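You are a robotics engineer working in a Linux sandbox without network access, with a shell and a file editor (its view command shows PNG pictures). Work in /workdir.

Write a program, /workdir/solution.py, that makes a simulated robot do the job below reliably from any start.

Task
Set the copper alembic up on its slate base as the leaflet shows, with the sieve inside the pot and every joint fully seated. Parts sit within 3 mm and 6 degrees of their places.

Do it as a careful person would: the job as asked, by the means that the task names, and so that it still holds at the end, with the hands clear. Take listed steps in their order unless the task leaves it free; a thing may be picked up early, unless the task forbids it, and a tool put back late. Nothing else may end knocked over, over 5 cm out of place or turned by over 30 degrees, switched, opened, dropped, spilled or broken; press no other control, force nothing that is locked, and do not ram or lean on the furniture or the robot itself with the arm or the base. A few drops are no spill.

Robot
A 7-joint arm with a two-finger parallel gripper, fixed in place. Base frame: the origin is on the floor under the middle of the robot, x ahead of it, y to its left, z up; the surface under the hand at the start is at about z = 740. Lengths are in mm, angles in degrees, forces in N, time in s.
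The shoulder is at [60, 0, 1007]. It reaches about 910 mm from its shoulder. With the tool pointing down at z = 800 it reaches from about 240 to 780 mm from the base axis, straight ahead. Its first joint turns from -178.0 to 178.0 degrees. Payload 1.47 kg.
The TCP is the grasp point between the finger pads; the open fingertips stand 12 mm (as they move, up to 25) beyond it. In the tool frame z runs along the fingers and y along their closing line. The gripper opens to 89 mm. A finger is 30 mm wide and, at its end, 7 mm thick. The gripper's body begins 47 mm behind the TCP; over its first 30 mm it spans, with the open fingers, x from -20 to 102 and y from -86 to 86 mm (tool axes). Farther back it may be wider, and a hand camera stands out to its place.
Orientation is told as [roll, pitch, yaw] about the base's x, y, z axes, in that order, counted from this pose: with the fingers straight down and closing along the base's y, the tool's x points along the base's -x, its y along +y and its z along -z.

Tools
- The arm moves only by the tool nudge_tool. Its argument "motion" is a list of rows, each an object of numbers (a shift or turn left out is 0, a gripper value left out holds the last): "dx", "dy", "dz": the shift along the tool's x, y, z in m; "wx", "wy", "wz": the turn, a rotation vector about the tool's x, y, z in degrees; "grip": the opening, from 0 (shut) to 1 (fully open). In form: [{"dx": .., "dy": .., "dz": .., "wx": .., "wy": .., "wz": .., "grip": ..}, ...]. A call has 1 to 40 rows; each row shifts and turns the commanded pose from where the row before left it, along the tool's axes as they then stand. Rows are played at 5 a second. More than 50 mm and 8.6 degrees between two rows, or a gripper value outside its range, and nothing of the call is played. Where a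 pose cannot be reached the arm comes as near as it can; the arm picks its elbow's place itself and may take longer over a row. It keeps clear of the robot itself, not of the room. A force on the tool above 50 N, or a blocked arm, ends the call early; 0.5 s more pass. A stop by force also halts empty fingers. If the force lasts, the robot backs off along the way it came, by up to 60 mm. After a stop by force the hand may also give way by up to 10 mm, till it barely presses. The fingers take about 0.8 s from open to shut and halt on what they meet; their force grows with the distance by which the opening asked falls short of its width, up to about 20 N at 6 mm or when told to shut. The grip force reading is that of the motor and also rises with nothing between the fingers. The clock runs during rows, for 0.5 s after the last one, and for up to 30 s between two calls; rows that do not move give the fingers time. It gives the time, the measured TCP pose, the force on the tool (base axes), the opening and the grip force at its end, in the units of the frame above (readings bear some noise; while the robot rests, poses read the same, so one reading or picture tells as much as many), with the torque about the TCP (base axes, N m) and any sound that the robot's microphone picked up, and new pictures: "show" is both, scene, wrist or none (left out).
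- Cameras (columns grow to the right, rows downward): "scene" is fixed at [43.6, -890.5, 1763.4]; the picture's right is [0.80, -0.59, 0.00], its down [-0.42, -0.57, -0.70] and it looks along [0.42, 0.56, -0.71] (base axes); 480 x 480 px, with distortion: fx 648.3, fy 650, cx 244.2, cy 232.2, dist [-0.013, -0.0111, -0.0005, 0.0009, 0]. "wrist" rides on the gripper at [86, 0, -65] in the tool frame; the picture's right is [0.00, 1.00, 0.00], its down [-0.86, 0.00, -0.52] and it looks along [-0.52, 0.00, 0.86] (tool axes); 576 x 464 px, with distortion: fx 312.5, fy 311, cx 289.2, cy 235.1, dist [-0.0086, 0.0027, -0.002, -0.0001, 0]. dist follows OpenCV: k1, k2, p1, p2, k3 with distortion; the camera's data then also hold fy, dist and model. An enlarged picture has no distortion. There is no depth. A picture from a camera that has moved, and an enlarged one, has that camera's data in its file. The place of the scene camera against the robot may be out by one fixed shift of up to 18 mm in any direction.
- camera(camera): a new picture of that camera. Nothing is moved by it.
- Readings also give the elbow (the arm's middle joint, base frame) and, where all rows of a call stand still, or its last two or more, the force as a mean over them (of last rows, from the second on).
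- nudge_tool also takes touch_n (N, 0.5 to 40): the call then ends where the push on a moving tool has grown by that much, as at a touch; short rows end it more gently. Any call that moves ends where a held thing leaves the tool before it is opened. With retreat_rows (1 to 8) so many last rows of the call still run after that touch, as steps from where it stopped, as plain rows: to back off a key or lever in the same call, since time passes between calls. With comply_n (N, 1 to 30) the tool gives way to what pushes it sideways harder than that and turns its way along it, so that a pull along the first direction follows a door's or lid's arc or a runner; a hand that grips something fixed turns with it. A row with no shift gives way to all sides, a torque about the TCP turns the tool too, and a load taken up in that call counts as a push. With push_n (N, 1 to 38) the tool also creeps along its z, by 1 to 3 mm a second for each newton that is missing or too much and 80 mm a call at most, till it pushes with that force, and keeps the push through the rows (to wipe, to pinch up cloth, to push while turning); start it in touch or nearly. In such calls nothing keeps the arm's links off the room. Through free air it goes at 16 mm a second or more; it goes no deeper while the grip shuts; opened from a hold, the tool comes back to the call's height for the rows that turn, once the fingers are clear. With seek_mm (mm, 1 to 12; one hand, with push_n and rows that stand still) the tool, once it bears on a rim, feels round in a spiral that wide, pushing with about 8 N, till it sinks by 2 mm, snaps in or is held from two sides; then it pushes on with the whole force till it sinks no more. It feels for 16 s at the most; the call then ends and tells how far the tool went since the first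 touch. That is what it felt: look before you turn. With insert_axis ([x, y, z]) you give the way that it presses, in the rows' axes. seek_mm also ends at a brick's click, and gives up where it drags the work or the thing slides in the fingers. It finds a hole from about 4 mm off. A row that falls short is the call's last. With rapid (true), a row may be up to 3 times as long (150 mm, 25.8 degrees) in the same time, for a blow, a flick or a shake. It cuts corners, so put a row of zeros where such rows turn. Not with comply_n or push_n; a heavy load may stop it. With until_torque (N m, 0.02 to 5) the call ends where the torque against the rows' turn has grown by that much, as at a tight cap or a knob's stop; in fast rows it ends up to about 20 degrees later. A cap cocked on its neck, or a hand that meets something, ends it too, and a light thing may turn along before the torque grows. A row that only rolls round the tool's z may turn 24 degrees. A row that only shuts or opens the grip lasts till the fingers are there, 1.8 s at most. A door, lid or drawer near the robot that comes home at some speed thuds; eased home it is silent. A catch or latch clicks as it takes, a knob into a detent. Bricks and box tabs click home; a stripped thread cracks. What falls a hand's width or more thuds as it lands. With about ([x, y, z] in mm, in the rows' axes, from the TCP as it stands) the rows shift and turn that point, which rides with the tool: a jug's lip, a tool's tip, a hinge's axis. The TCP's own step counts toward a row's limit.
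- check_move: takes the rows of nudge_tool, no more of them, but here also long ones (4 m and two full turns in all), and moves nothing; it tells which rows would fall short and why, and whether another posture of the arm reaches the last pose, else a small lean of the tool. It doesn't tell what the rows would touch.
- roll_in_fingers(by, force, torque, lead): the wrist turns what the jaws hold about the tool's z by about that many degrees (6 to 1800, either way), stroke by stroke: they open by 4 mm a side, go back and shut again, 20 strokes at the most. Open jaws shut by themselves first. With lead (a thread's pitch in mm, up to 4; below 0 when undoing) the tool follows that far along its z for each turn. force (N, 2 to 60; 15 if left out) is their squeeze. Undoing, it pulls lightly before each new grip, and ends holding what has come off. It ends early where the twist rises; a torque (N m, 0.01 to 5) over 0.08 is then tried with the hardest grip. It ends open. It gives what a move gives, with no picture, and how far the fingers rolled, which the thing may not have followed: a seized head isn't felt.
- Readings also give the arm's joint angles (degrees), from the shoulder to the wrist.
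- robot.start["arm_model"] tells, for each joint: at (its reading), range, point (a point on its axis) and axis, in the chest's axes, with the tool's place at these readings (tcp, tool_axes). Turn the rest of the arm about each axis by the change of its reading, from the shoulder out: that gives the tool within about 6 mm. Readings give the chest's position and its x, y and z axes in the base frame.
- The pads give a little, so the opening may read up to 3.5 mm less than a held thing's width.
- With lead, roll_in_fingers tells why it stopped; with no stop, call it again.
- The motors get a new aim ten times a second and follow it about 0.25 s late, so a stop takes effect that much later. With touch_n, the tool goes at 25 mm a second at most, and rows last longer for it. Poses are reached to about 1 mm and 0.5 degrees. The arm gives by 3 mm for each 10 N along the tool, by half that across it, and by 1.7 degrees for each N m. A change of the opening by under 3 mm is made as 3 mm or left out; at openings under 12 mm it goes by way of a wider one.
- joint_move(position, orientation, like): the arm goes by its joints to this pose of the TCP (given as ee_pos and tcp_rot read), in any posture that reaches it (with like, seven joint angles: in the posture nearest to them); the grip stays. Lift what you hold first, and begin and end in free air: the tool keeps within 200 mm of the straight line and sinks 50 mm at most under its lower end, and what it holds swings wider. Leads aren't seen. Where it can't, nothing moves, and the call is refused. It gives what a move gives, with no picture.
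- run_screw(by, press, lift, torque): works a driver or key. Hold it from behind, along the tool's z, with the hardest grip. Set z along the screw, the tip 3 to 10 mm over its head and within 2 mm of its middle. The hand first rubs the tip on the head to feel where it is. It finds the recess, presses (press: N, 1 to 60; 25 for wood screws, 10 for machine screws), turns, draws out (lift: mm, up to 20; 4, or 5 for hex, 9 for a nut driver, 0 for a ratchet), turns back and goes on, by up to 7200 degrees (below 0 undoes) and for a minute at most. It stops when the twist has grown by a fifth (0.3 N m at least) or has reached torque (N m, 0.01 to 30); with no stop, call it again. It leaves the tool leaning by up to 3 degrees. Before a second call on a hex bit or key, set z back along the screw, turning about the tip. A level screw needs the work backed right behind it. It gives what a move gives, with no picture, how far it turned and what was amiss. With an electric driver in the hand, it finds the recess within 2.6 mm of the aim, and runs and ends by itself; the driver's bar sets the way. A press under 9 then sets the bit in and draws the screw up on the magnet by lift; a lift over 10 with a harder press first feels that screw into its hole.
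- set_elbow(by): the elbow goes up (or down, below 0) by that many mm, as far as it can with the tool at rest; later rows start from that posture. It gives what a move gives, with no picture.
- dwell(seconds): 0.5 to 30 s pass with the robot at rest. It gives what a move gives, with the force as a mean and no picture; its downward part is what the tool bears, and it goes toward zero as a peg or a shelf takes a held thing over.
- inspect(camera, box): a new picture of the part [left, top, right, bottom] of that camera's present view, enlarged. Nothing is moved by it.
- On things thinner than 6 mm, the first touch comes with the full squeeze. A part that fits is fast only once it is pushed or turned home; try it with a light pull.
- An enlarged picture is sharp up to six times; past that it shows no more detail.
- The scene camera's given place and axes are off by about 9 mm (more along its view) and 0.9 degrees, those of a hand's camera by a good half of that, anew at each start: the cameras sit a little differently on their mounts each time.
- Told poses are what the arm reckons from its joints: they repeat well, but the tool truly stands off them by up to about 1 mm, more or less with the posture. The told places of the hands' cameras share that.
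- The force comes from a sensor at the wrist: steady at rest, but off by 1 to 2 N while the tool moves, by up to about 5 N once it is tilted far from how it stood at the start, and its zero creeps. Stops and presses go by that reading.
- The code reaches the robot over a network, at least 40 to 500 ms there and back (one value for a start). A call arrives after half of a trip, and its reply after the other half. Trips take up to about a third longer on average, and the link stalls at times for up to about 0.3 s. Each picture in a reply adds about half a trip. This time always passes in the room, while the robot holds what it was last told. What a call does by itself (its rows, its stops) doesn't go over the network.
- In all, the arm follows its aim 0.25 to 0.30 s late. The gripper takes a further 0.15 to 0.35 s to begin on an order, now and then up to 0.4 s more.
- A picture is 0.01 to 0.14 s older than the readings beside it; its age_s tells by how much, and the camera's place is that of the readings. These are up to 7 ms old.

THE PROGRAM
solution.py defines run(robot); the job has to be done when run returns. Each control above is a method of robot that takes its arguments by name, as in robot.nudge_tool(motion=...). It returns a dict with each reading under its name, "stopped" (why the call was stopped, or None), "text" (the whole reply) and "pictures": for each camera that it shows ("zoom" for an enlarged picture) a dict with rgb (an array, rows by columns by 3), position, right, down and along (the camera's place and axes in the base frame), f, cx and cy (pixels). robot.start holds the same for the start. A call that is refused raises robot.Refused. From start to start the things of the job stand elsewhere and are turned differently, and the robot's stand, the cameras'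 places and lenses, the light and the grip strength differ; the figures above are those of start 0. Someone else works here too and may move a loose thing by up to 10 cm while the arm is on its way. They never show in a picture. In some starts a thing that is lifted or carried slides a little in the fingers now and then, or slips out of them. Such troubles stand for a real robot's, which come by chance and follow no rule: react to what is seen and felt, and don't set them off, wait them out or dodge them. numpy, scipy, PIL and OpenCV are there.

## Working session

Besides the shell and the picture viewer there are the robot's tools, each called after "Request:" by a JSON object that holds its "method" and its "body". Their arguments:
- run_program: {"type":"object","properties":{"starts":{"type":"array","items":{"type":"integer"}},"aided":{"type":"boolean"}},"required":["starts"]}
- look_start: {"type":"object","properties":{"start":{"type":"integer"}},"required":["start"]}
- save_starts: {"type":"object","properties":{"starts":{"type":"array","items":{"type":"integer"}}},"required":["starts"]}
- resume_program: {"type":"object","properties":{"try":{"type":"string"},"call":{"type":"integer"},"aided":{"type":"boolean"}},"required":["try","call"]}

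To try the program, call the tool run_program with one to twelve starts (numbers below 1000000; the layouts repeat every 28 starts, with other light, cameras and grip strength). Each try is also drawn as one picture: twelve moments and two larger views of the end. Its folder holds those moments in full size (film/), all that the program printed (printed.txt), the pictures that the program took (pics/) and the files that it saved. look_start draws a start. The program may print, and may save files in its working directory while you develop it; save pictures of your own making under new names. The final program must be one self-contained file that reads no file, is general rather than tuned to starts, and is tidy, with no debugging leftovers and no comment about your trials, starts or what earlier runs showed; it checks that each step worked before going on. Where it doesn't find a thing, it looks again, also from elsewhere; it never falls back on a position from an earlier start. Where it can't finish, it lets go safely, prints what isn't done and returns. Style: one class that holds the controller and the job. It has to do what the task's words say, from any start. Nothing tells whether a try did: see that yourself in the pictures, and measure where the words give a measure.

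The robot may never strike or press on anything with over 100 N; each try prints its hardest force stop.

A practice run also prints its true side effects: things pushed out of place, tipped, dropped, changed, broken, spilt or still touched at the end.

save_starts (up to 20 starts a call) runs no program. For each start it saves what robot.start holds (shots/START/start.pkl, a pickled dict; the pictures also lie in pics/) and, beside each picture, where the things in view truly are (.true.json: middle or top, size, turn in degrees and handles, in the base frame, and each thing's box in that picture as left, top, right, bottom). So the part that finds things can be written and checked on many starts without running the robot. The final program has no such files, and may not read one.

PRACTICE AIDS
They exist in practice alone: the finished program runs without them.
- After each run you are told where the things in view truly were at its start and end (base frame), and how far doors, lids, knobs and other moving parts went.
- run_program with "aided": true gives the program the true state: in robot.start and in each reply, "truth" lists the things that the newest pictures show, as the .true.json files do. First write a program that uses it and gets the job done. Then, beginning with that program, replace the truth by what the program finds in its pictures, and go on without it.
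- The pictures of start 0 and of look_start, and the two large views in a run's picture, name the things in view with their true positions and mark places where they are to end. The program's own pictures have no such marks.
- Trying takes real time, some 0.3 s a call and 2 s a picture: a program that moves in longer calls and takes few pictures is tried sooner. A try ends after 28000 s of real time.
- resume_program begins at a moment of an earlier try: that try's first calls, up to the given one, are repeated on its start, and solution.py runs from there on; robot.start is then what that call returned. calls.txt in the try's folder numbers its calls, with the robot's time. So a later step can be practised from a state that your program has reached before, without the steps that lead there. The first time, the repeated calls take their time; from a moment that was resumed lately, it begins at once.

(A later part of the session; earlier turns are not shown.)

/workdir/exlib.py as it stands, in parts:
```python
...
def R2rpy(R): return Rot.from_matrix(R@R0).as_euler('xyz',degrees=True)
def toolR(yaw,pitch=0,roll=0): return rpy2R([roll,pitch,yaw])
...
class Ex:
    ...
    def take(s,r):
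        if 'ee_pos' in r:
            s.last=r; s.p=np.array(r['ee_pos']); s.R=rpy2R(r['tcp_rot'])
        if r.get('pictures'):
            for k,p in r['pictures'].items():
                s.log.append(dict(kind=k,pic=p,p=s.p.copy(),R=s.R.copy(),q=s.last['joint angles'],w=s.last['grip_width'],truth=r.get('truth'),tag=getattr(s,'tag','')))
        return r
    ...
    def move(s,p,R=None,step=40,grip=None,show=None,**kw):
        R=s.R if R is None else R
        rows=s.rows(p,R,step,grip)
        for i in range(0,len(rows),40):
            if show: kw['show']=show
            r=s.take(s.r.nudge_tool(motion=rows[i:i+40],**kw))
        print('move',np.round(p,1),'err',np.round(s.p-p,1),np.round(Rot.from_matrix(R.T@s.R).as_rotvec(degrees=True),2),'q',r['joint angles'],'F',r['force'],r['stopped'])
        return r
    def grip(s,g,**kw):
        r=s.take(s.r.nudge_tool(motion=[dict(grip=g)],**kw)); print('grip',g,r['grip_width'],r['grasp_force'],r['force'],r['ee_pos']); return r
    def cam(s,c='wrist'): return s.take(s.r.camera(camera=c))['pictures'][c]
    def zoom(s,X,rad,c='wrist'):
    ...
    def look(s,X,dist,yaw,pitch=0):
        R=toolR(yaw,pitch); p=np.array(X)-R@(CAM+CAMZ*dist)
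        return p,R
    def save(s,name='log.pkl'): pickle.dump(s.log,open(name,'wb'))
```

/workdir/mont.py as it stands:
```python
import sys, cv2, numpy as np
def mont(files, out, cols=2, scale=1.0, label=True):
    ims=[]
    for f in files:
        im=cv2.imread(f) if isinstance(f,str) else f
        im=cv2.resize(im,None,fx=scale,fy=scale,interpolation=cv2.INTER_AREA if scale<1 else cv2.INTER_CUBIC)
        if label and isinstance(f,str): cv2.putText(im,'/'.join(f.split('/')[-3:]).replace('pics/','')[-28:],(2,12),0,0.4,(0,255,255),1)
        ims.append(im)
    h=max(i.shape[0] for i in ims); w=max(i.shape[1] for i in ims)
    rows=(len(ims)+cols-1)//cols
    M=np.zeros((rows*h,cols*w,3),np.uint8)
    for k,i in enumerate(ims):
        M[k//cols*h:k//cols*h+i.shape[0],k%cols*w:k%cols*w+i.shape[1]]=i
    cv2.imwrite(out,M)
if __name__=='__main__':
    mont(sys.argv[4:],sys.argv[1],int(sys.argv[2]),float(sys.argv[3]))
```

View /workdir/tmp/a.png

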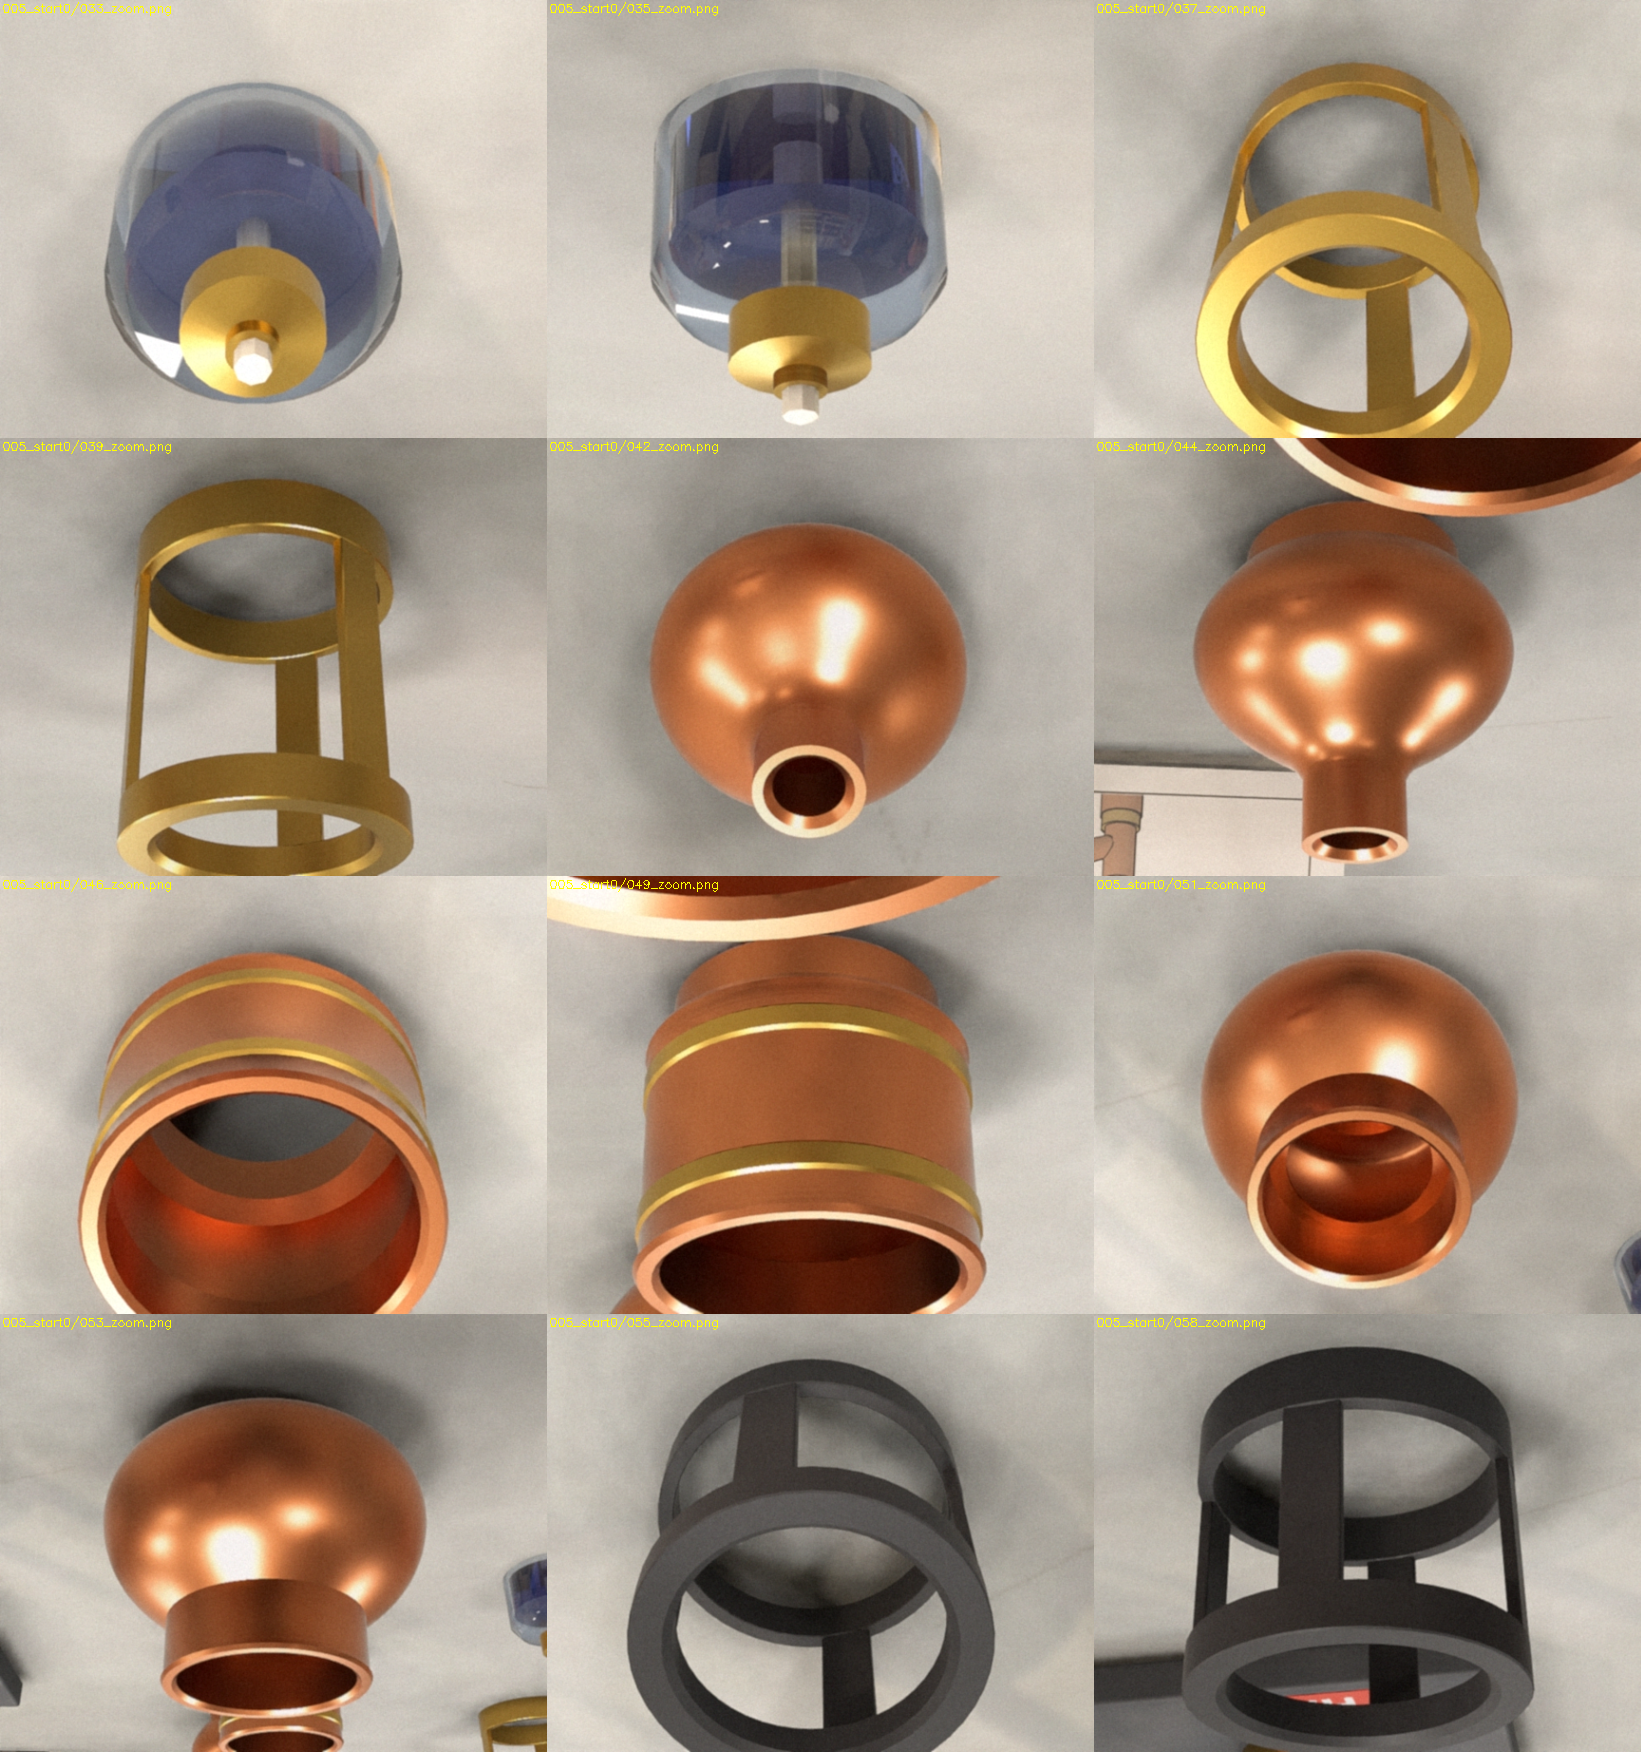

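View /workdir/tmp/b.png

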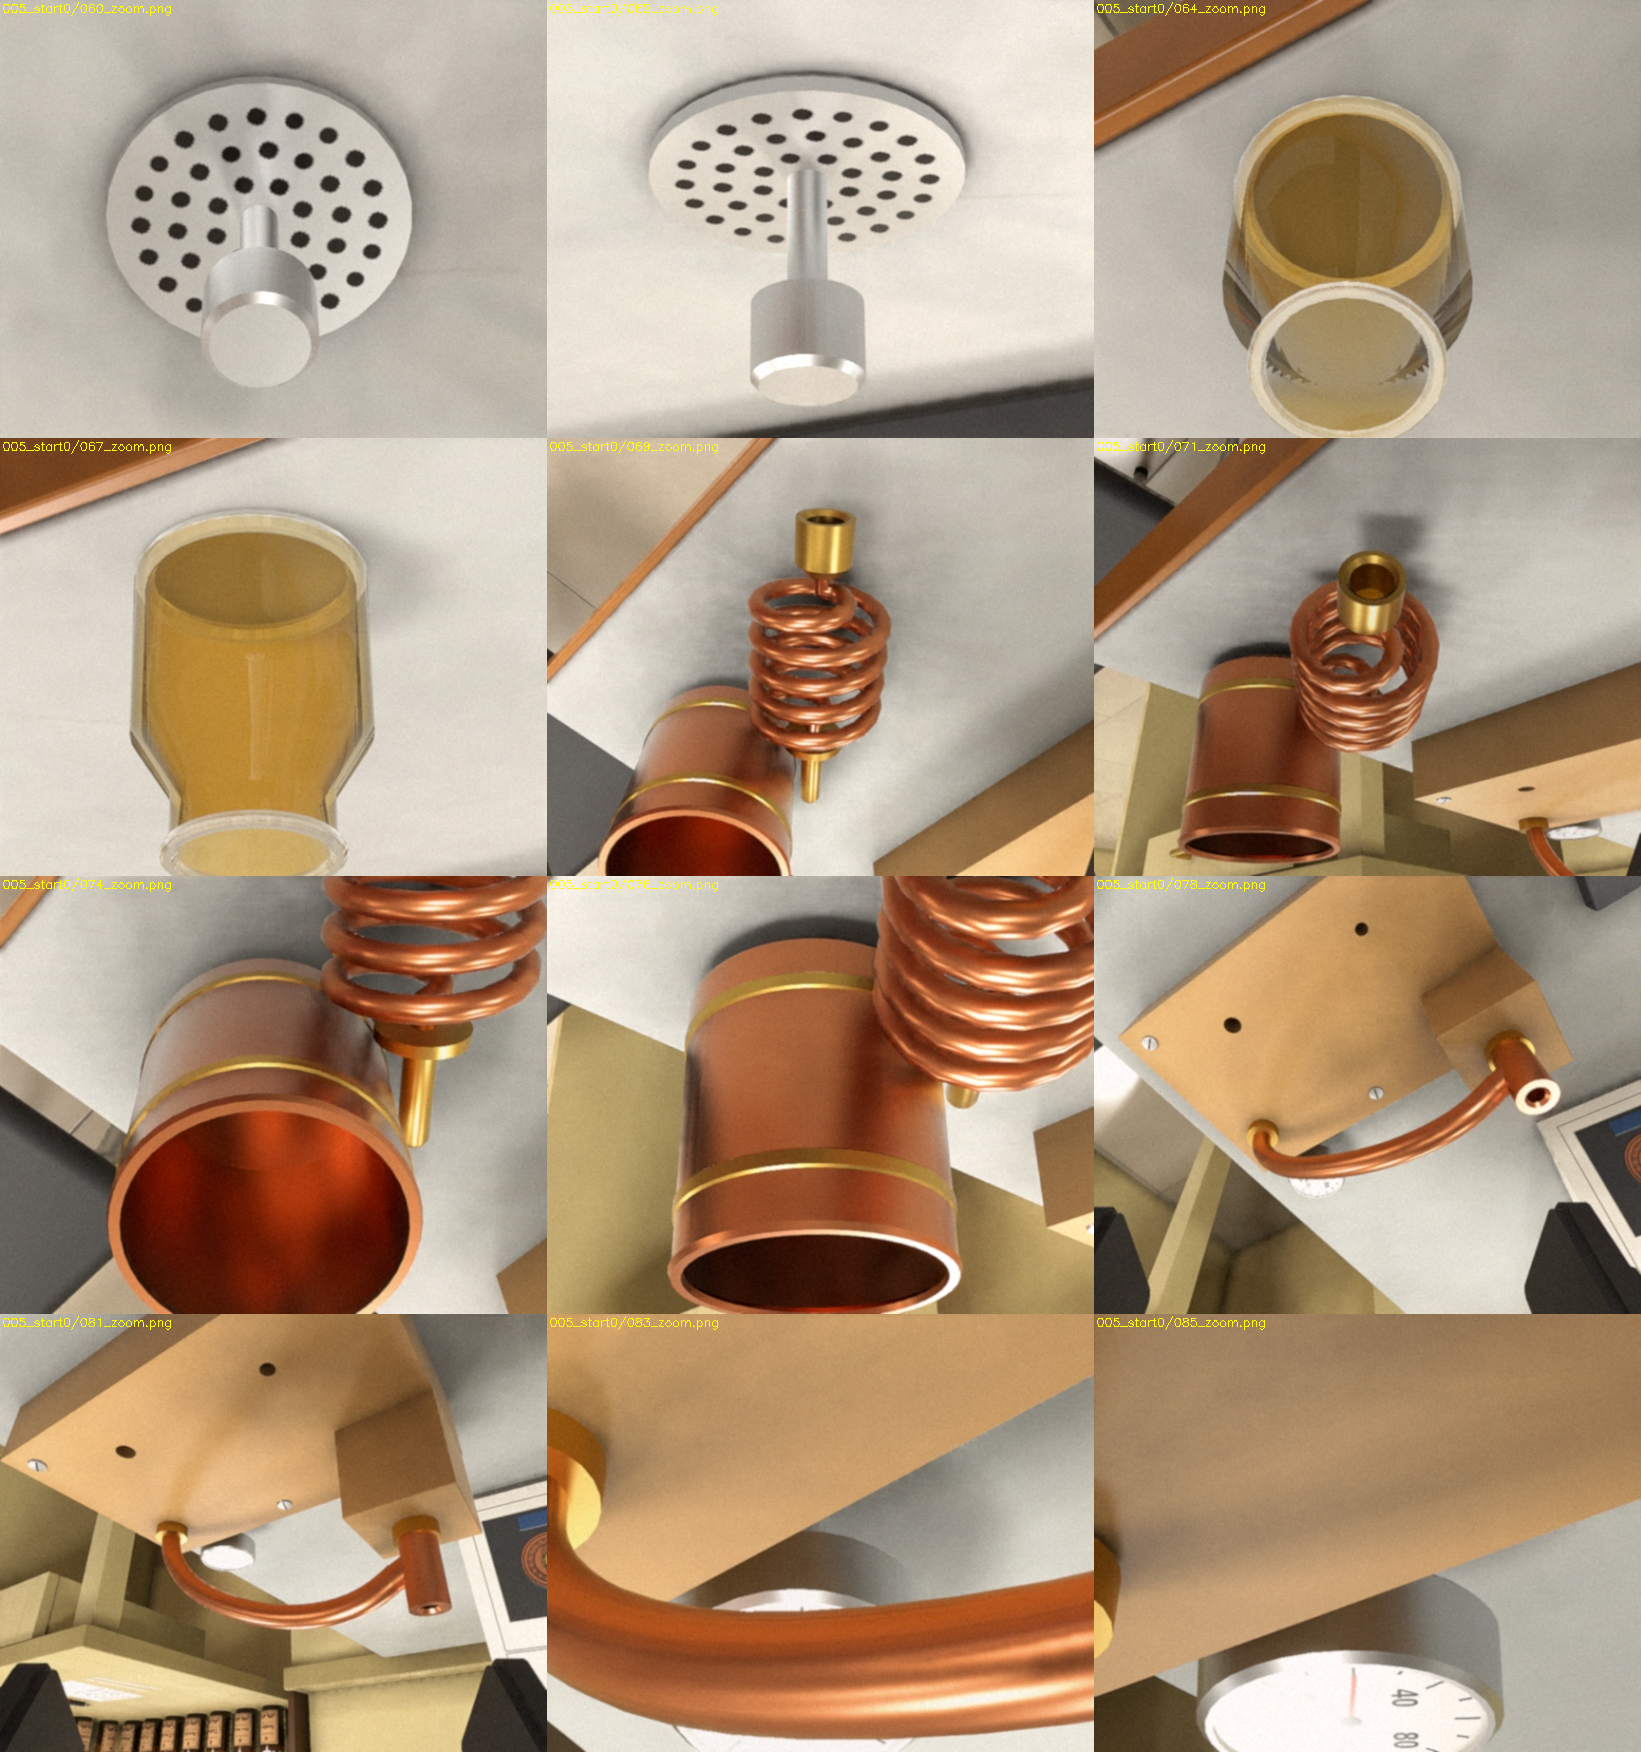

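```bash
cd /workdir; D=runs/005_start0; python3 mont.py tmp/a.png 3 0.9 $(ls $D/pics/*.png | sed -n '3,5p;9,10p;42p'); grep -n "^move" $D/printed.txt | sed -n '6,14p' | cut -c1-170
```

```text
20:move [ 561.3 -190.   908.4] err [0.9 0.8 0.9] [ 0.1  0.1 -0.1] q [96.7, -51.7, -95.9, 102.8, -53.1, 77.7, -166.8] F [0.3, 0.4, 0.0] None
21:move [ 601.5 -142.1  908.4] err [-0.5 -0.6 -0.4] [0.1 0.  0.1] q [110.7, -42.6, -109.0, 98.2, -42.5, 71.3, -87.8] F [0.2, 0.2, 0.0] None
22:move [ 610.3 -190.   954.8] err [-0.  -0.3 -0.4] [-0.23 -0.4  -0.19] q [134.5, -63.2, -102.5, 50.7, -59.7, 117.4, -175.4] F [-0.1, -0.1, -0.2] None
23:move [ 593.4 -235.7  908.4] err [15.6 42.1 42.9] [-11.2   15.76  64.18] q [132.9, -78.6, -70.7, 54.0, -89.3, 130.5, -175.3] F [-0.1, 0.0, -0.2] None
24:move [ 641.3 -227.3  908.4] err [-32.4  33.5  43. ] [-20.51   9.51 123.57] q [133.0, -78.5, -70.8, 53.9, -89.3, 130.5, -175.4] F [-0.4, -0.1, 0.0] None
25:move [500.   0. 980.] err [-0.8  0.4 -0.2] [0.1 0.1 0.2] q [115.7, -90.5, -56.0, 114.1, -75.2, 121.0, -126.0] F [-0.2, -0.2, 0.0] None
26:move [523.9 133.4 872.6] err [0.3 0.3 0.1] [ 0.2  -0.   -0.32] q [130.4, -95.7, -70.0, 115.2, -86.8, 110.7, -129.4] F [-0.2, 0.0, 0.0] None
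27:move [471.3 120.  845.9] err [-0.4  0.1  0.2] [-0.01  0.1   0.33] q [99.2, -95.7, -82.7, 153.3, -111.3, 82.2, -121.7] F [0.2, 0.1, 0.0] None
28:move [687.  184.1 887.6] err [-0.6  0.9  1.3] [-0.3  0.1 -0.4] q [158.5, -81.9, -80.0, 66.5, -86.1, 102.3, -149.3] F [0.0, -0.1, 0.2] None
```

View /workdir/tmp/a.png

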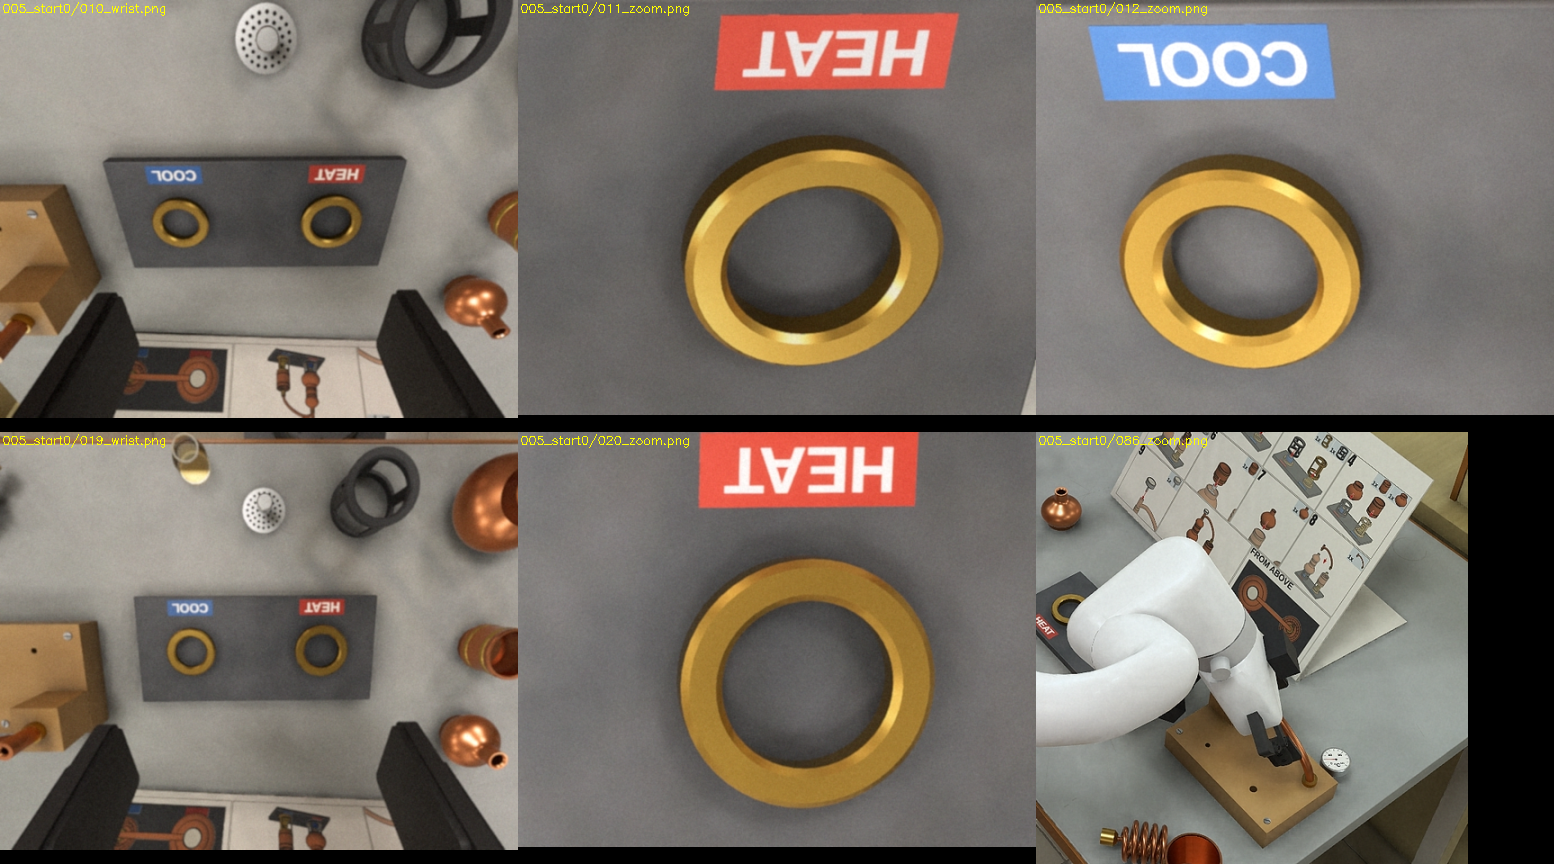

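```bash
cd /workdir; cat >> exlib.py <<'EOF'
class Kin:
    def __init__(s,start):
        m=start['arm_model']; A=np.array(start['chest axes']).T; c=np.array(start['chest position'])
        s.at=np.array(m['at']); s.lim=np.array(m['range']); s.pt=np.array(m['point'])@A.T+c; ax=np.array(m['axis'])@A.T
        s.ax=ax/np.linalg.norm(ax,axis=1)[:,None]; s.tcp=A@m['tcp']+c; s.R=A@np.array(m['tool_axes']).T
    def fk(s,q):
        R=np.eye(3);t=np.zeros(3);P=[];Z=[]
        for i in range(7):
            P.append(R@s.pt[i]+t); Z.append(R@s.ax[i])
            Ri=Rot.from_rotvec(s.ax[i]*(q[i]-s.at[i]),degrees=True).as_matrix()
            t=t+R@(s.pt[i]-Ri@s.pt[i]); R=R@Ri
        return R@s.tcp+t,R@s.R,np.array(P),np.array(Z)
    def ik(s,p,R,q0,pull=None,n=60):
        q=np.array(q0,float)
        for it in range(n):
            x,Rq,P,Z=s.fk(q); e=np.r_[(p-x)/300,Rot.from_matrix(R@Rq.T).as_rotvec()]
            J=np.r_[np.cross(Z,x-P).T/300,Z.T]; Ji=J.T@np.linalg.inv(J@J.T+1e-4*np.eye(6))
            d=np.degrees(Ji@e)
            if pull is not None and it<n-8: d+=0.5*(np.eye(7)-Ji@J)@pull(q)
            d*=min(1,20/max(1e-9,np.abs(d).max())); q=np.clip(q+d,s.lim[:,0],s.lim[:,1])
        x,Rq,P,Z=s.fk(q)
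        return q,np.linalg.norm(p-x)+3*np.linalg.norm(Rot.from_matrix(R@Rq.T).as_rotvec(degrees=True))
    def up(s,p,R):
        az=np.degrees(np.arctan2(p[1],p[0]-60)); best=None
        for q7 in (0,120,-120):
            q,e=s.ik(np.array(p,float),R,[az,10,0,110,0,100,q7],lambda q:np.array([0,0,-q[2],0,0,0,0]))
            if best is None or e<best[1]-0.1: best=(q,e)
        return best
def jm(e,p,R,like=None):
    if like is None:
        like,err=e.k.up(p,R)
        if err>1: print('unreachable',p,err); return False
    try: r=e.take(e.r.joint_move(position=[float(v) for v in p],orientation=[float(v) for v in R2rpy(R)],like=[float(v) for v in like]))
    except e.r.Refused as x: print('refused',p,x); return False
    print('jm',np.round(p),'like',np.round(like),'got',r['joint angles'],'t',r['time'],'err',np.round(e.p-p,1),r['stopped']); return True
EOF
cat > t1.py <<'EOF'
from exlib import *
np.set_printoptions(suppress=True,precision=1,linewidth=170)
st=pickle.load(open('shots/0/start.pkl','rb')); k=Kin(st)
print(k.fk(np.zeros(7)))
L=pickle.load(open('runs/005_start0/log.pkl','rb'))
print(np.array([np.linalg.norm(k.fk(l['q'])[0]-l['p']) for l in L]))
for p in ([600,0,800],[750,0,800],[800,0,780],[830,0,780],[400,0,800],[600,0,1100],[300,0,1000]):
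    for yaw in (180,90,10): print(p,yaw,*k.up(p,toolR(yaw)))
EOF
python3 t1.py
cat > ex2.py <<'EOF'
def run(robot):
    e=Ex(robot); e.k=Kin(robot.start)
    jm(e,np.array([450,0,1050.]),toolR(180)); print(e.last['text'])
    e.zoom(e.p+e.R@[0,0,-110],190,'scene'); e.cam('scene')
    for p,yaw in [([450,0,1050],180),([600,0,950],180),([600,-300,950],180),([450,-400,900],180),([450,-400,900],90),([450,200,900],90),([600,200,900],200),([600,0,900],270),([450,0,1050],180)]:
        e.move(np.array(p,float),toolR(yaw)); print('   up',e.k.up(p,toolR(yaw))[0].round(),e.last['time'])
    e.move(np.array([450,-150,950.]),toolR(150))
    for yaw in (150,240):
        e.move(e.p,toolR(yaw)); e.zoom(e.p+e.R@[0,0,-100],170,'scene')
    e.cam()
    for g in (0.6,0.3,0.15,0.0):
        e.grip(g); e.cam()
    e.zoom(e.p+e.R@[0,0,-100],170,'scene')
    print(e.take(robot.set_elbow(by=-50))['text'])
    e.save()
EOF
cat exlib.py ex2.py > solution.py
```

```text
(array([ -40.7,    0.3, 1889.3]), array([[-1., -0.,  0.],
       [ 0., -1., -0.],
       [ 0., -0.,  1.]]), array([[  60.2,    0.3, 1007. ],
       [  60.2,    0.3, 1007. ],
       [  60.2,    0.3, 1300. ],
       [ 112.8,    0.3, 1300. ],
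       [  35.3,    0.3, 1642.5],
       [  35.3,    0.3, 1642.5],
       [ -40.7,    0.3, 1739.5]]), array([[ 0.,  0.,  1.],
       [-0.,  1.,  0.],
       [-0., -0.,  1.],
       [-0.,  1.,  0.],
       [ 0., -0.,  1.],
       [-0.,  1.,  0.],
       [ 0., -0.,  1.]]))
[0.2 0.2 0.6 0.6 0.6 0.7 0.7 0.7 0.5 0.5 0.5 0.2 0.2 0.2 0.4 0.4 0.4 0.5 1.  0.6 0.6 0.8 0.4 1.  0.6 0.6 0.8 0.7 0.5 0.6 0.5 0.7 0.8 0.8 0.7 1.3 1.2 0.3 0.7 1.7 0.4 0.4]
[600, 0, 800] 180 [ -0.   26.   -0.  111.6  -0.   42.4  -0. ] 3.159816118448438e-13
[600, 0, 800] 90 [ -0.   26.   -0.  111.6  -0.   42.4  90. ] 4.966380718923436e-13
[600, 0, 800] 10 [ -0.   26.   -0.  111.6  -0.   42.4 170. ] 6.944709350627201e-13
[750, 0, 800] 180 [-0.  55.9  0.  60.2 -0.  63.9 -0. ] 7.341846133188491e-13
[750, 0, 800] 90 [-0.  55.9 -0.  60.1 -0.  63.9 90. ] 4.764932753911382e-13
[750, 0, 800] 10 [ -0.   55.9  -0.   60.2  -0.   63.9 170. ] 4.830305088576599e-13
[800, 0, 780] 180 [-0.  74.   0.  30.5 -0.  75.5 -0. ] 16.634737568171783
[800, 0, 780] 90 [-0.  74.   0.  30.5 -0.  75.5 90. ] 16.66078928225142
[800, 0, 780] 10 [ -0.   74.    0.   30.5  -0.   75.4 170. ] 16.653461629946108
[830, 0, 780] 180 [-0.  80.6  0.1 18.6 -0.1 80.6  0. ] 45.520258993612
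[830, 0, 780] 90 [-0.  74.4  0.1 30.  -0.1 75.5 90. ] 46.36122375682364
[830, 0, 780] 10 [ -0.   77.9   0.   23.4  -0.   77.8 170. ] 44.23095160238165
[400, 0, 800] 180 [ -0.1  -5.5  -0.  155.2  -0.   30.2  -0.1] 3.433426197416536e-13
[400, 0, 800] 90 [ -0.1  -5.5   0.  155.2  -0.   30.2  89.9] 4.0909795054100896e-13
[400, 0, 800] 10 [ -0.1  -5.5   0.  155.2  -0.   30.2 169.9] 7.412626503337896e-13
[600, 0, 1100] 180 [-0.  13.4 -0.  78.3  0.  88.2 -0. ] 5.329735130243472e-13
[600, 0, 1100] 90 [-0.  13.4 -0.  78.3  0.  88.2 90. ] 7.469980096055553e-13
[600, 0, 1100] 10 [ -0.   13.4  -0.   78.3   0.   88.2 170. ] 6.750667499210073e-13
[300, 0, 1000] 180 [ -0.1 -49.1  -0.  150.5   0.   78.6  -0.1] 3.0027346517371464e-13
[300, 0, 1000] 90 [ -0.1 -49.1   0.  150.5   0.   78.6  89.9] 2.5213919586010716e-13
[300, 0, 1000] 10 [ -0.2 -49.1   0.1 150.5   0.1  78.6 169.9] 4.0700972827996373e-13
```

Request:
{"method": "run_program", "body": {"starts": [0]}}

```text
start 0: the program ran to its end; ended at 42 s after 28 calls; force stops 0; side effects: none; picture: runs/006_start0/film.png
truly, at the start (base frame, mm): spirit burner middle [546.0, 139.0, 758.0], turned 98.0 degrees; glass receiver middle [436.0, -246.0, 760.0], turned -80.0 degrees; black stove middle [470.0, -88.0, 766.0], turned 48.0 degrees; brass stand middle [709.0, 190.0, 773.0], turned -179.0 degrees; copper pot middle [476.0, 32.0, 774.0], turned 13.0 degrees; plant sieve middle [474.0, -182.0, 756.0], turned -2.0 degrees; copper column middle [610.0, 46.0, 763.0], turned -31.0 degrees; onion dome middle [711.0, 38.0, 769.0], turned 137.0 degrees; cooling bucket middle [479.0, -516.0, 776.0], turned -83.0 degrees; cooling coil middle [475.0, -460.0, 763.0], turned 43.0 degrees; swan neck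 middle [665.0, -440.0, 803.0], turned -90.0 degrees; dial thermometer middle [710.0, -502.0, 757.0], turned -35.0 degrees; blue capped bottle middle [470.0, 274.0, 777.0], turned -90.0 degrees; pink capped bottle middle [534.0, 274.0, 777.0], turned -90.0 degrees; orange capped bottle middle [470.0, 337.0, 777.0], turned -90.0 degrees; slate alembic base middle [610.0, -190.0, 751.0], turned -90.0 degrees
truly, at the end (base frame, mm): glass receiver middle [436.0, -246.0, 760.0], turned -80.0 degrees; black stove middle [470.0, -88.0, 766.0], turned 48.0 degrees; brass stand middle [709.0, 190.0, 773.0], turned -179.0 degrees; copper pot middle [476.0, 32.0, 774.0], turned 13.0 degrees; plant sieve middle [474.0, -182.0, 756.0], turned -2.0 degrees; copper column middle [610.0, 46.0, 763.0], turned -31.0 degrees; onion dome middle [711.0, 38.0, 769.0], turned 137.0 degrees; cooling bucket middle [479.0, -516.0, 776.0], turned -83.0 degrees; cooling coil middle [475.0, -460.0, 763.0], turned 43.0 degrees; swan neck middle [665.0, -440.0, 803.0], turned -90.0 degrees; dial thermometer middle [710.0, -502.0, 757.0], turned -35.0 degrees; slate alembic base middle [610.0, -190.0, 751.0], turned -90.0 degrees; alembic leaflet middle [884.0, -175.0, 873.0], turned -94.0 degrees
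, -0.6, 121.2, -0.1, 76.3, -0.3] F [-0.2, 0.0, 0.0] None
   up [ -0. -17.  -0. 121.   0.  76.  -0.] 4.6
move [600.   0. 950.] err [0.7 0.3 2.1] [-0.2 -0.   0.1] q [0.6, 14.2, -0.6, 101.7, -0.1, 64.1, 0.2] F [0.0, 0.2, -0.1] None
   up [ -0.  14.  -0. 102.   0.  64.  -0.] 7.1
move [ 600. -300.  950.] err [-0.2  0.7 -1.3] [-0.2 -0.1  0.1] q [-21.9, 30.4, -9.6, 79.0, 4.9, 71.0, -31.7] F [0.1, 0.3, 0.2] None
   up [-29.  30.   0.  79.  -0.  71. -29.] 10.2
move [ 450. -400.  900.] err [-0.1 -0.9 -0.4] [0.3 0.3 0.1] q [-33.6, 21.1, -14.0, 101.5, 6.4, 58.2, -50.1] F [-0.1, 0.2, 0.0] None
   up [-46.  20.   0. 102.  -0.  58. -46.] 12.0
move [ 450. -400.  900.] err [1.2 0.  0. ] [ 0.   0.2 -0.3] q [-22.0, 22.6, -27.2, 101.5, 11.7, 58.6, 36.2] F [-0.2, 0.2, 0.0] None
   up [-46.  20.  -0. 102.  -0.  58.  44.] 15.8
move [450. 200. 900.] err [ 0.1  0.5 -0.4] [0.  0.  0.2] q [17.0, -1.0, 10.1, 129.9, 0.2, 51.1, 117.3] F [0.0, -0.2, -0.3] None
   up [ 27.  -1.  -0. 130.   0.  51. 117.] 19.8
move [600. 200. 900.] err [ 0.1 -0.3 -0.6] [-0.1 -0.2 -0.1] q [7.6, 24.5, 15.1, 96.7, -7.3, 60.0, 5.0] F [0.0, -0.2, 0.3] None
   up [20. 24. -0. 97. -0. 59.  0.] 23.3
move [600.   0. 900.] err [-0.5  0.4 -0.8] [ 0.1  0.4 -0.1] q [-17.5, 17.9, 19.3, 106.7, -6.5, 56.6, -85.7] F [-0.1, 0.5, -0.2] None
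   up [ -0.  17.   0. 107.  -0.  56. -90.] 25.8
move [ 450.    0. 1050.] err [-0.5  0.4 -0.2] [-0.1  0.2  0.1] q [-19.1, -18.5, 16.4, 121.3, 5.2, 76.3, -4.6] F [0.0, 0.1, 0.3] None
   up [ -0. -17.  -0. 121.   0.  76.  -0.] 28.8
move [ 450. -150.  950.] err [ 0.4 -0.8  0.6] [0.1 0.1 0.1] q [-29.5, -8.7, 8.0, 129.2, 1.5, 59.4, 7.7] F [0.1, -0.1, 0.5] None
move [ 450.4 -150.8  950.6] err [-0.7  0.2 -0.7] [ 0.   0.2 -0. ] q [-29.4, -8.9, 8.0, 129.5, 1.4, 59.2, 7.7] F [-0.1, 0.0, 0.1] None
move [ 449.7 -150.6  949.9] err [ 0.5 -0.1  0. ] [ 0.2 -0.3 -0.2] q [-22.0, -8.5, 1.0, 129.0, -0.2, 59.6, -81.1] F [0.1, 0.1, 0.2] None
grip 0.6 52.9 0.1 [0.1, 0.1, 0.2] [450.1, -150.6, 949.9]
grip 0.3 26.6 0.0 [0.1, 0.1, 0.1] [450.2, -150.6, 949.9]
grip 0.15 13.0 0.1 [0.1, 0.1, 0.2] [450.2, -150.6, 949.9]
grip 0.0 0.0 16.2 [0.1, 0.1, 0.1] [450.2, -150.6, 949.9]
time: 42.2
ee_pos: [450.2, -150.5, 950.2]
tcp_rot: [-0.2, -0.2, -120.0]
force: [-0.2, 0.0, -0.3]
torque: [-0.01, -0.04, 0.0]
grip_width: 0.0
grasp_force: 16.4
joint angles: [-103.2, -34.6, 71.5, 126.9, 34.8, 69.7, -109.0]
elbow: [142.9, 138.0, 1258.0]
chest position: [0.2, 0.3, 1007.0]
chest axes: [[1.0, 0.0, 0.0], [0.0, 1.0, 0.0], [0.0, 0.0, 1.0]]
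```

```bash
cd /workdir; D=runs/006_start0; head -16 $D/printed.txt | cut -c1-200; ls $D/pics/*.png | tr '\n' ' '; python3 mont.py tmp/a.png 3 0.95 $(ls $D/pics/*.png | sed -n '3p;5,8p;10,12p')
```

```text
jm [ 450.    0. 1050.] like [ -0. -17.  -0. 121.   0.  76.  -0.] got [0.6, -17.2, -0.6, 120.8, 0.0, 76.4, 0.3] t 3.6 err [0.8 0.  0.2] None
time: 3.6
ee_pos: [450.8, 0.0, 1050.2]
tcp_rot: [-0.1, 0.0, 179.7]
force: [0.2, 0.3, 0.1]
torque: [-0.04, 0.01, 0.0]
grip_width: 88.9
grasp_force: 0.2
joint angles: [0.6, -17.2, -0.6, 120.8, 0.0, 76.4, 0.3]
elbow: [24.0, -1.0, 1301.9]
chest position: [0.2, 0.3, 1007.0]
chest axes: [[1.0, 0.0, 0.0], [0.0, 1.0, -0.0001], [0.0, 0.0001, 1.0]]
move [ 450.    0. 1050.] err [-0.8 -0.2 -0.7] [ 0.1 -0.1 -0.4] q [0.7, -17.4, -0.6, 121.2, -0.1, 76.3, -0.3] F [-0.2, 0.0, 0.0] None
   up [ -0. -17.  -0. 121.   0.  76.  -0.] 4.6
move [600.   0. 950.] err [0.7 0.3 2.1] [-0.2 -0.   0.1] q [0.6, 14.2, -0.6, 101.7, -0.1, 64.1, 0.2] F [0.0, 0.2, -0.1] None
   up [ -0.  14.  -0. 102.   0.  64.  -0.] 7.1
runs/006_start0/pics/000_scene.png runs/006_start0/pics/000_wrist.png runs/006_start0/pics/002_zoom.png runs/006_start0/pics/003_scene.png runs/006_start0/pics/019_zoom.png runs/006_start0/pics/022_zoom.png runs/006_start0/pics/023_wrist.png runs/006_start0/pics/025_wrist.png runs/006_start0/pics/027_wrist.png runs/006_start0/pics/029_wrist.png runs/006_start0/pics/032_wrist.png runs/006_start0/pics/033_zoom.png 
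```

View /workdir/tmp/a.png

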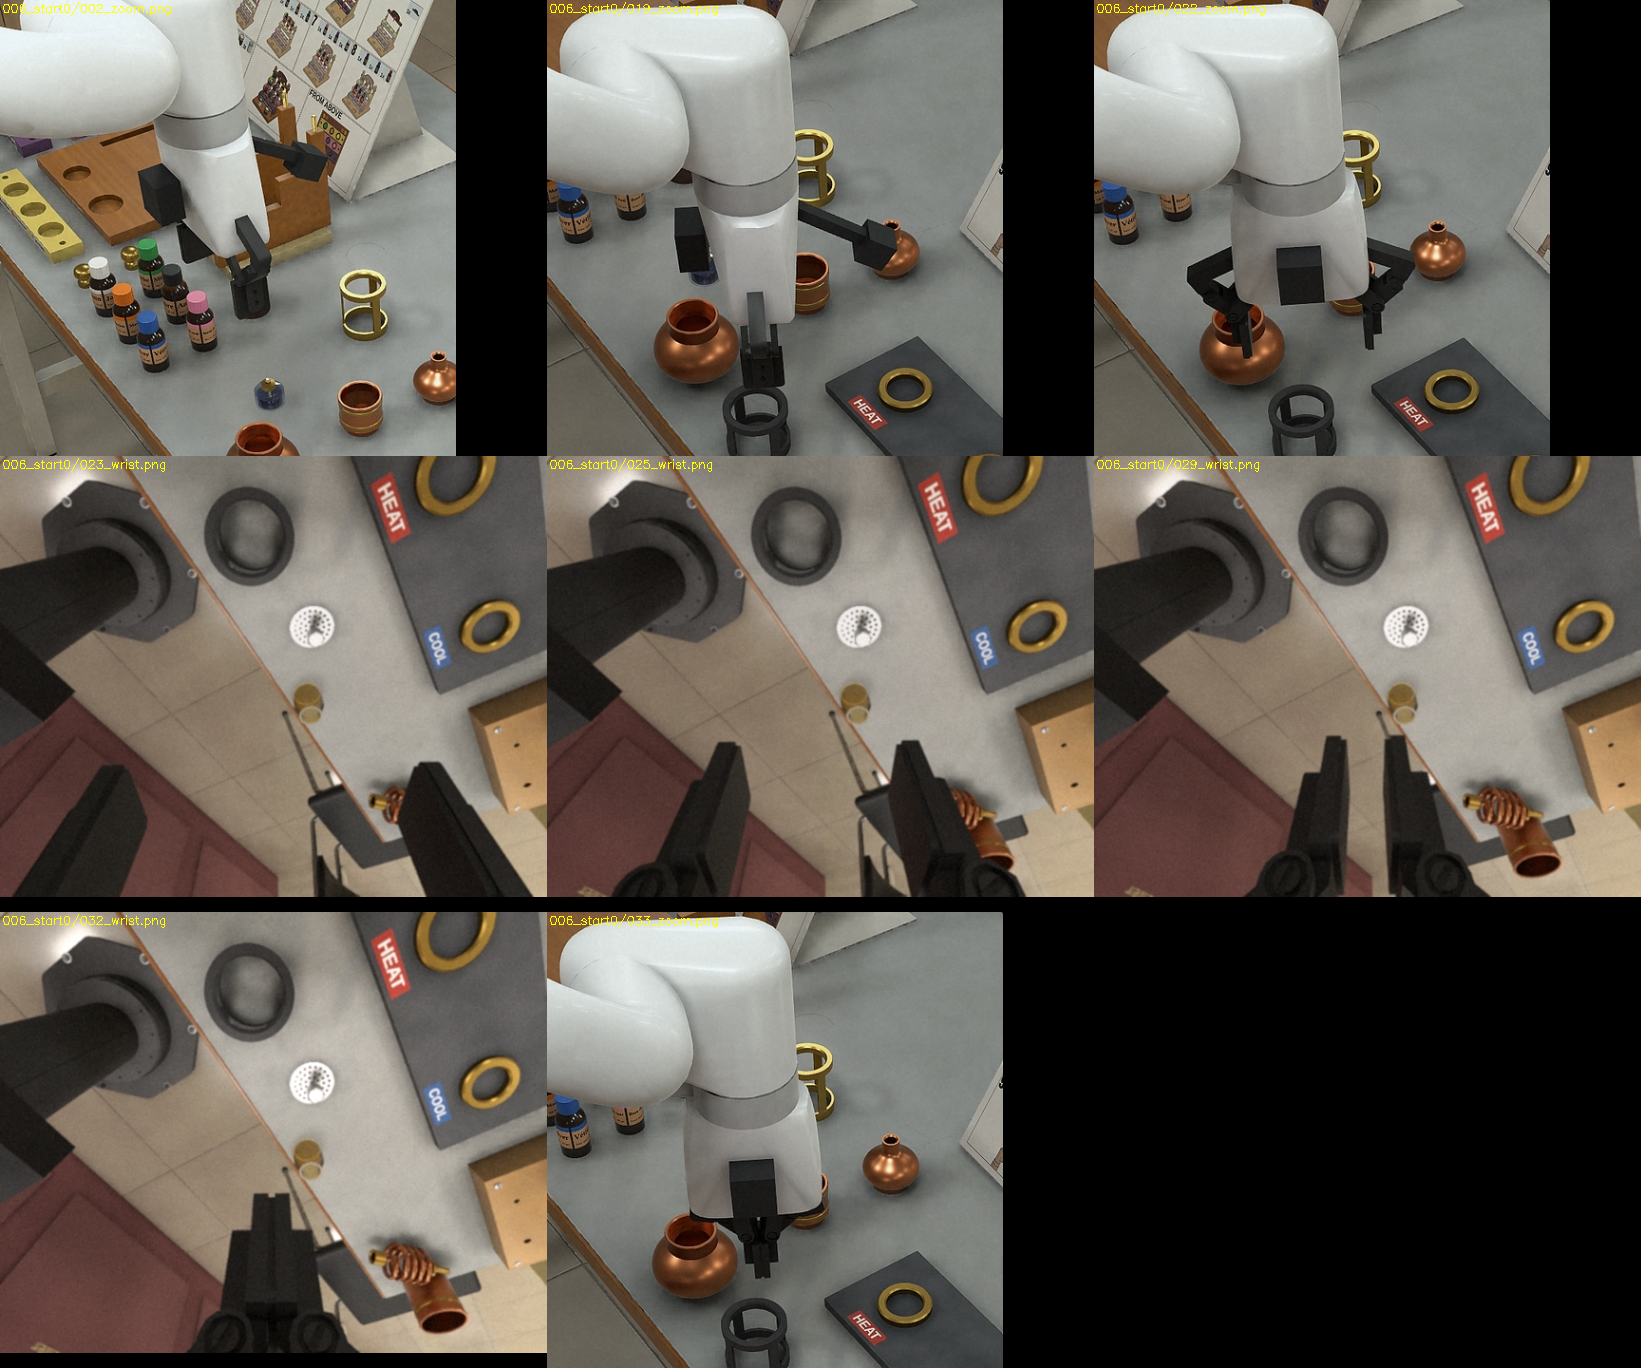

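```bash
cd /workdir; cat > ex3.py <<'EOF'
def run(robot):
    e=Ex(robot); e.k=Kin(robot.start); T=e.truth
    n=T['swan neck']; a=np.radians(n['yaw']); F=Rot.from_euler('z',a).as_matrix(); o=np.array(n['centre'])-F@[250,55,0]; o[2]=740
    az=np.degrees(np.arctan2(o[1],o[0])); b=o+[0,0,18]
    jm(e,np.r_[o[:2]*0.8,1050.],toolR(az+180))
    def still(): e.take(robot.dwell(seconds=0.5))
    e.tag='slate'
    for yaw,z,pitch in [(180,900,0),(60,900,0),(180,1020,0),(300,1020,0),(300,900,0),(180,930,30),(90,900,-20),(270,930,25)]:
        R=toolR(az+yaw,pitch); d=(z-758+65)/0.855*0.95; p,R=e.look(b,d,az+yaw,pitch); e.move(p,R); still(); e.zoom(b,115)
    e.move(np.r_[o[:2]*0.8,1000.],toolR(az+180))
    for nm,t in T.items():
        if 'bottle' in nm or 'base' in nm or 'leaf' in nm: continue
        c=np.array(t['centre']); l=F.T@(c-o); e.tag=nm
        if l[1]>-100 and nm!='swan neck': continue
        caz=np.degrees(np.arctan2(c[1],c[0]))
        for yaw,d,pitch in [(caz+180,190,28),(caz+90,200,0)]:
            p,R=e.look(c+[0,0,15],d+(60 if nm=='swan neck' else 0),yaw,pitch)
            if e.k.up(p,R)[1]>1: continue
            e.move(p+[0,0,40],R); e.move(p,R); still(); e.zoom(c,max(t['size'])*0.8)
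        e.move(e.p+[0,0,80])
    e.move(np.r_[o[:2]*0.8,1050.],toolR(az+180))
    rng=np.random.default_rng(0)
    for nm,t in T.items():
        if 'bottle' in nm or 'base' in nm or 'leaf' in nm: continue
        c=np.array(t['centre']); l=F.T@(c-o); e.tag=nm
        if l[1]>-100: continue
        best=None
        for dy in (0,20,-20,35,-35,50,-50):
            yaw=n['yaw']+90+dy; d=(l[1]+205+130)/np.cos(np.radians(dy)); p,R=e.look(np.r_[c[:2],750+t['size'][2]*0.3 if nm!='cooling coil' else 765],d,yaw,-58.8)
            for k in range(6):
                q0=np.array(e.last['joint angles']) if k==0 else rng.uniform(e.k.lim[:,0],e.k.lim[:,1])*0.7
                q,err=e.k.ik(p+[0,0,130],R,q0,n=30)
                if err>1: continue
                q2,err=e.k.ik(p,R,q,n=15); P=e.k.fk(q2)[2]
                m=min((q2-e.k.lim[:,0]).min(),(e.k.lim[:,1]-q2).min(),(q-e.k.lim[:,0]).min(),(e.k.lim[:,1]-q).min())
                if err>1 or m<6 or P[3][2]<1050 or np.linalg.norm(P[4][:2]-[60,0])<270: continue
                cost=abs(dy)*4+np.abs(q-e.last['joint angles']).max()*0.3
                if best is None or cost<best[0]: best=(cost,p,R,q)
        if best is None: print('no side view',nm); continue
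        _,p,R,q=best
        if jm(e,p+[0,0,130],R,q):
            e.move(p,R,step=25); still(); e.zoom(c,max(t['size'])*0.7); e.move(p+[0,0,130],R)
    jm(e,np.r_[o[:2]*0.9,1000.],toolR(az+180))
    e.tag='steps'; still()
    for d in [0.2]*4+[0.5]*3+[-0.5]*3+[1,-1,2,-2,0,0]:
        p0=e.p.copy(); r=e.take(robot.nudge_tool(motion=[dict(dx=d/1000)])); p1=e.p.copy(); still(); print('step',d,(e.R.T@(p1-p0)).round(1),(e.R.T@(e.p-p0)).round(1),r['tcp_rot'])
    e.save()
EOF
cat exlib.py ex3.py > solution.py
```

```text
(no output)
```

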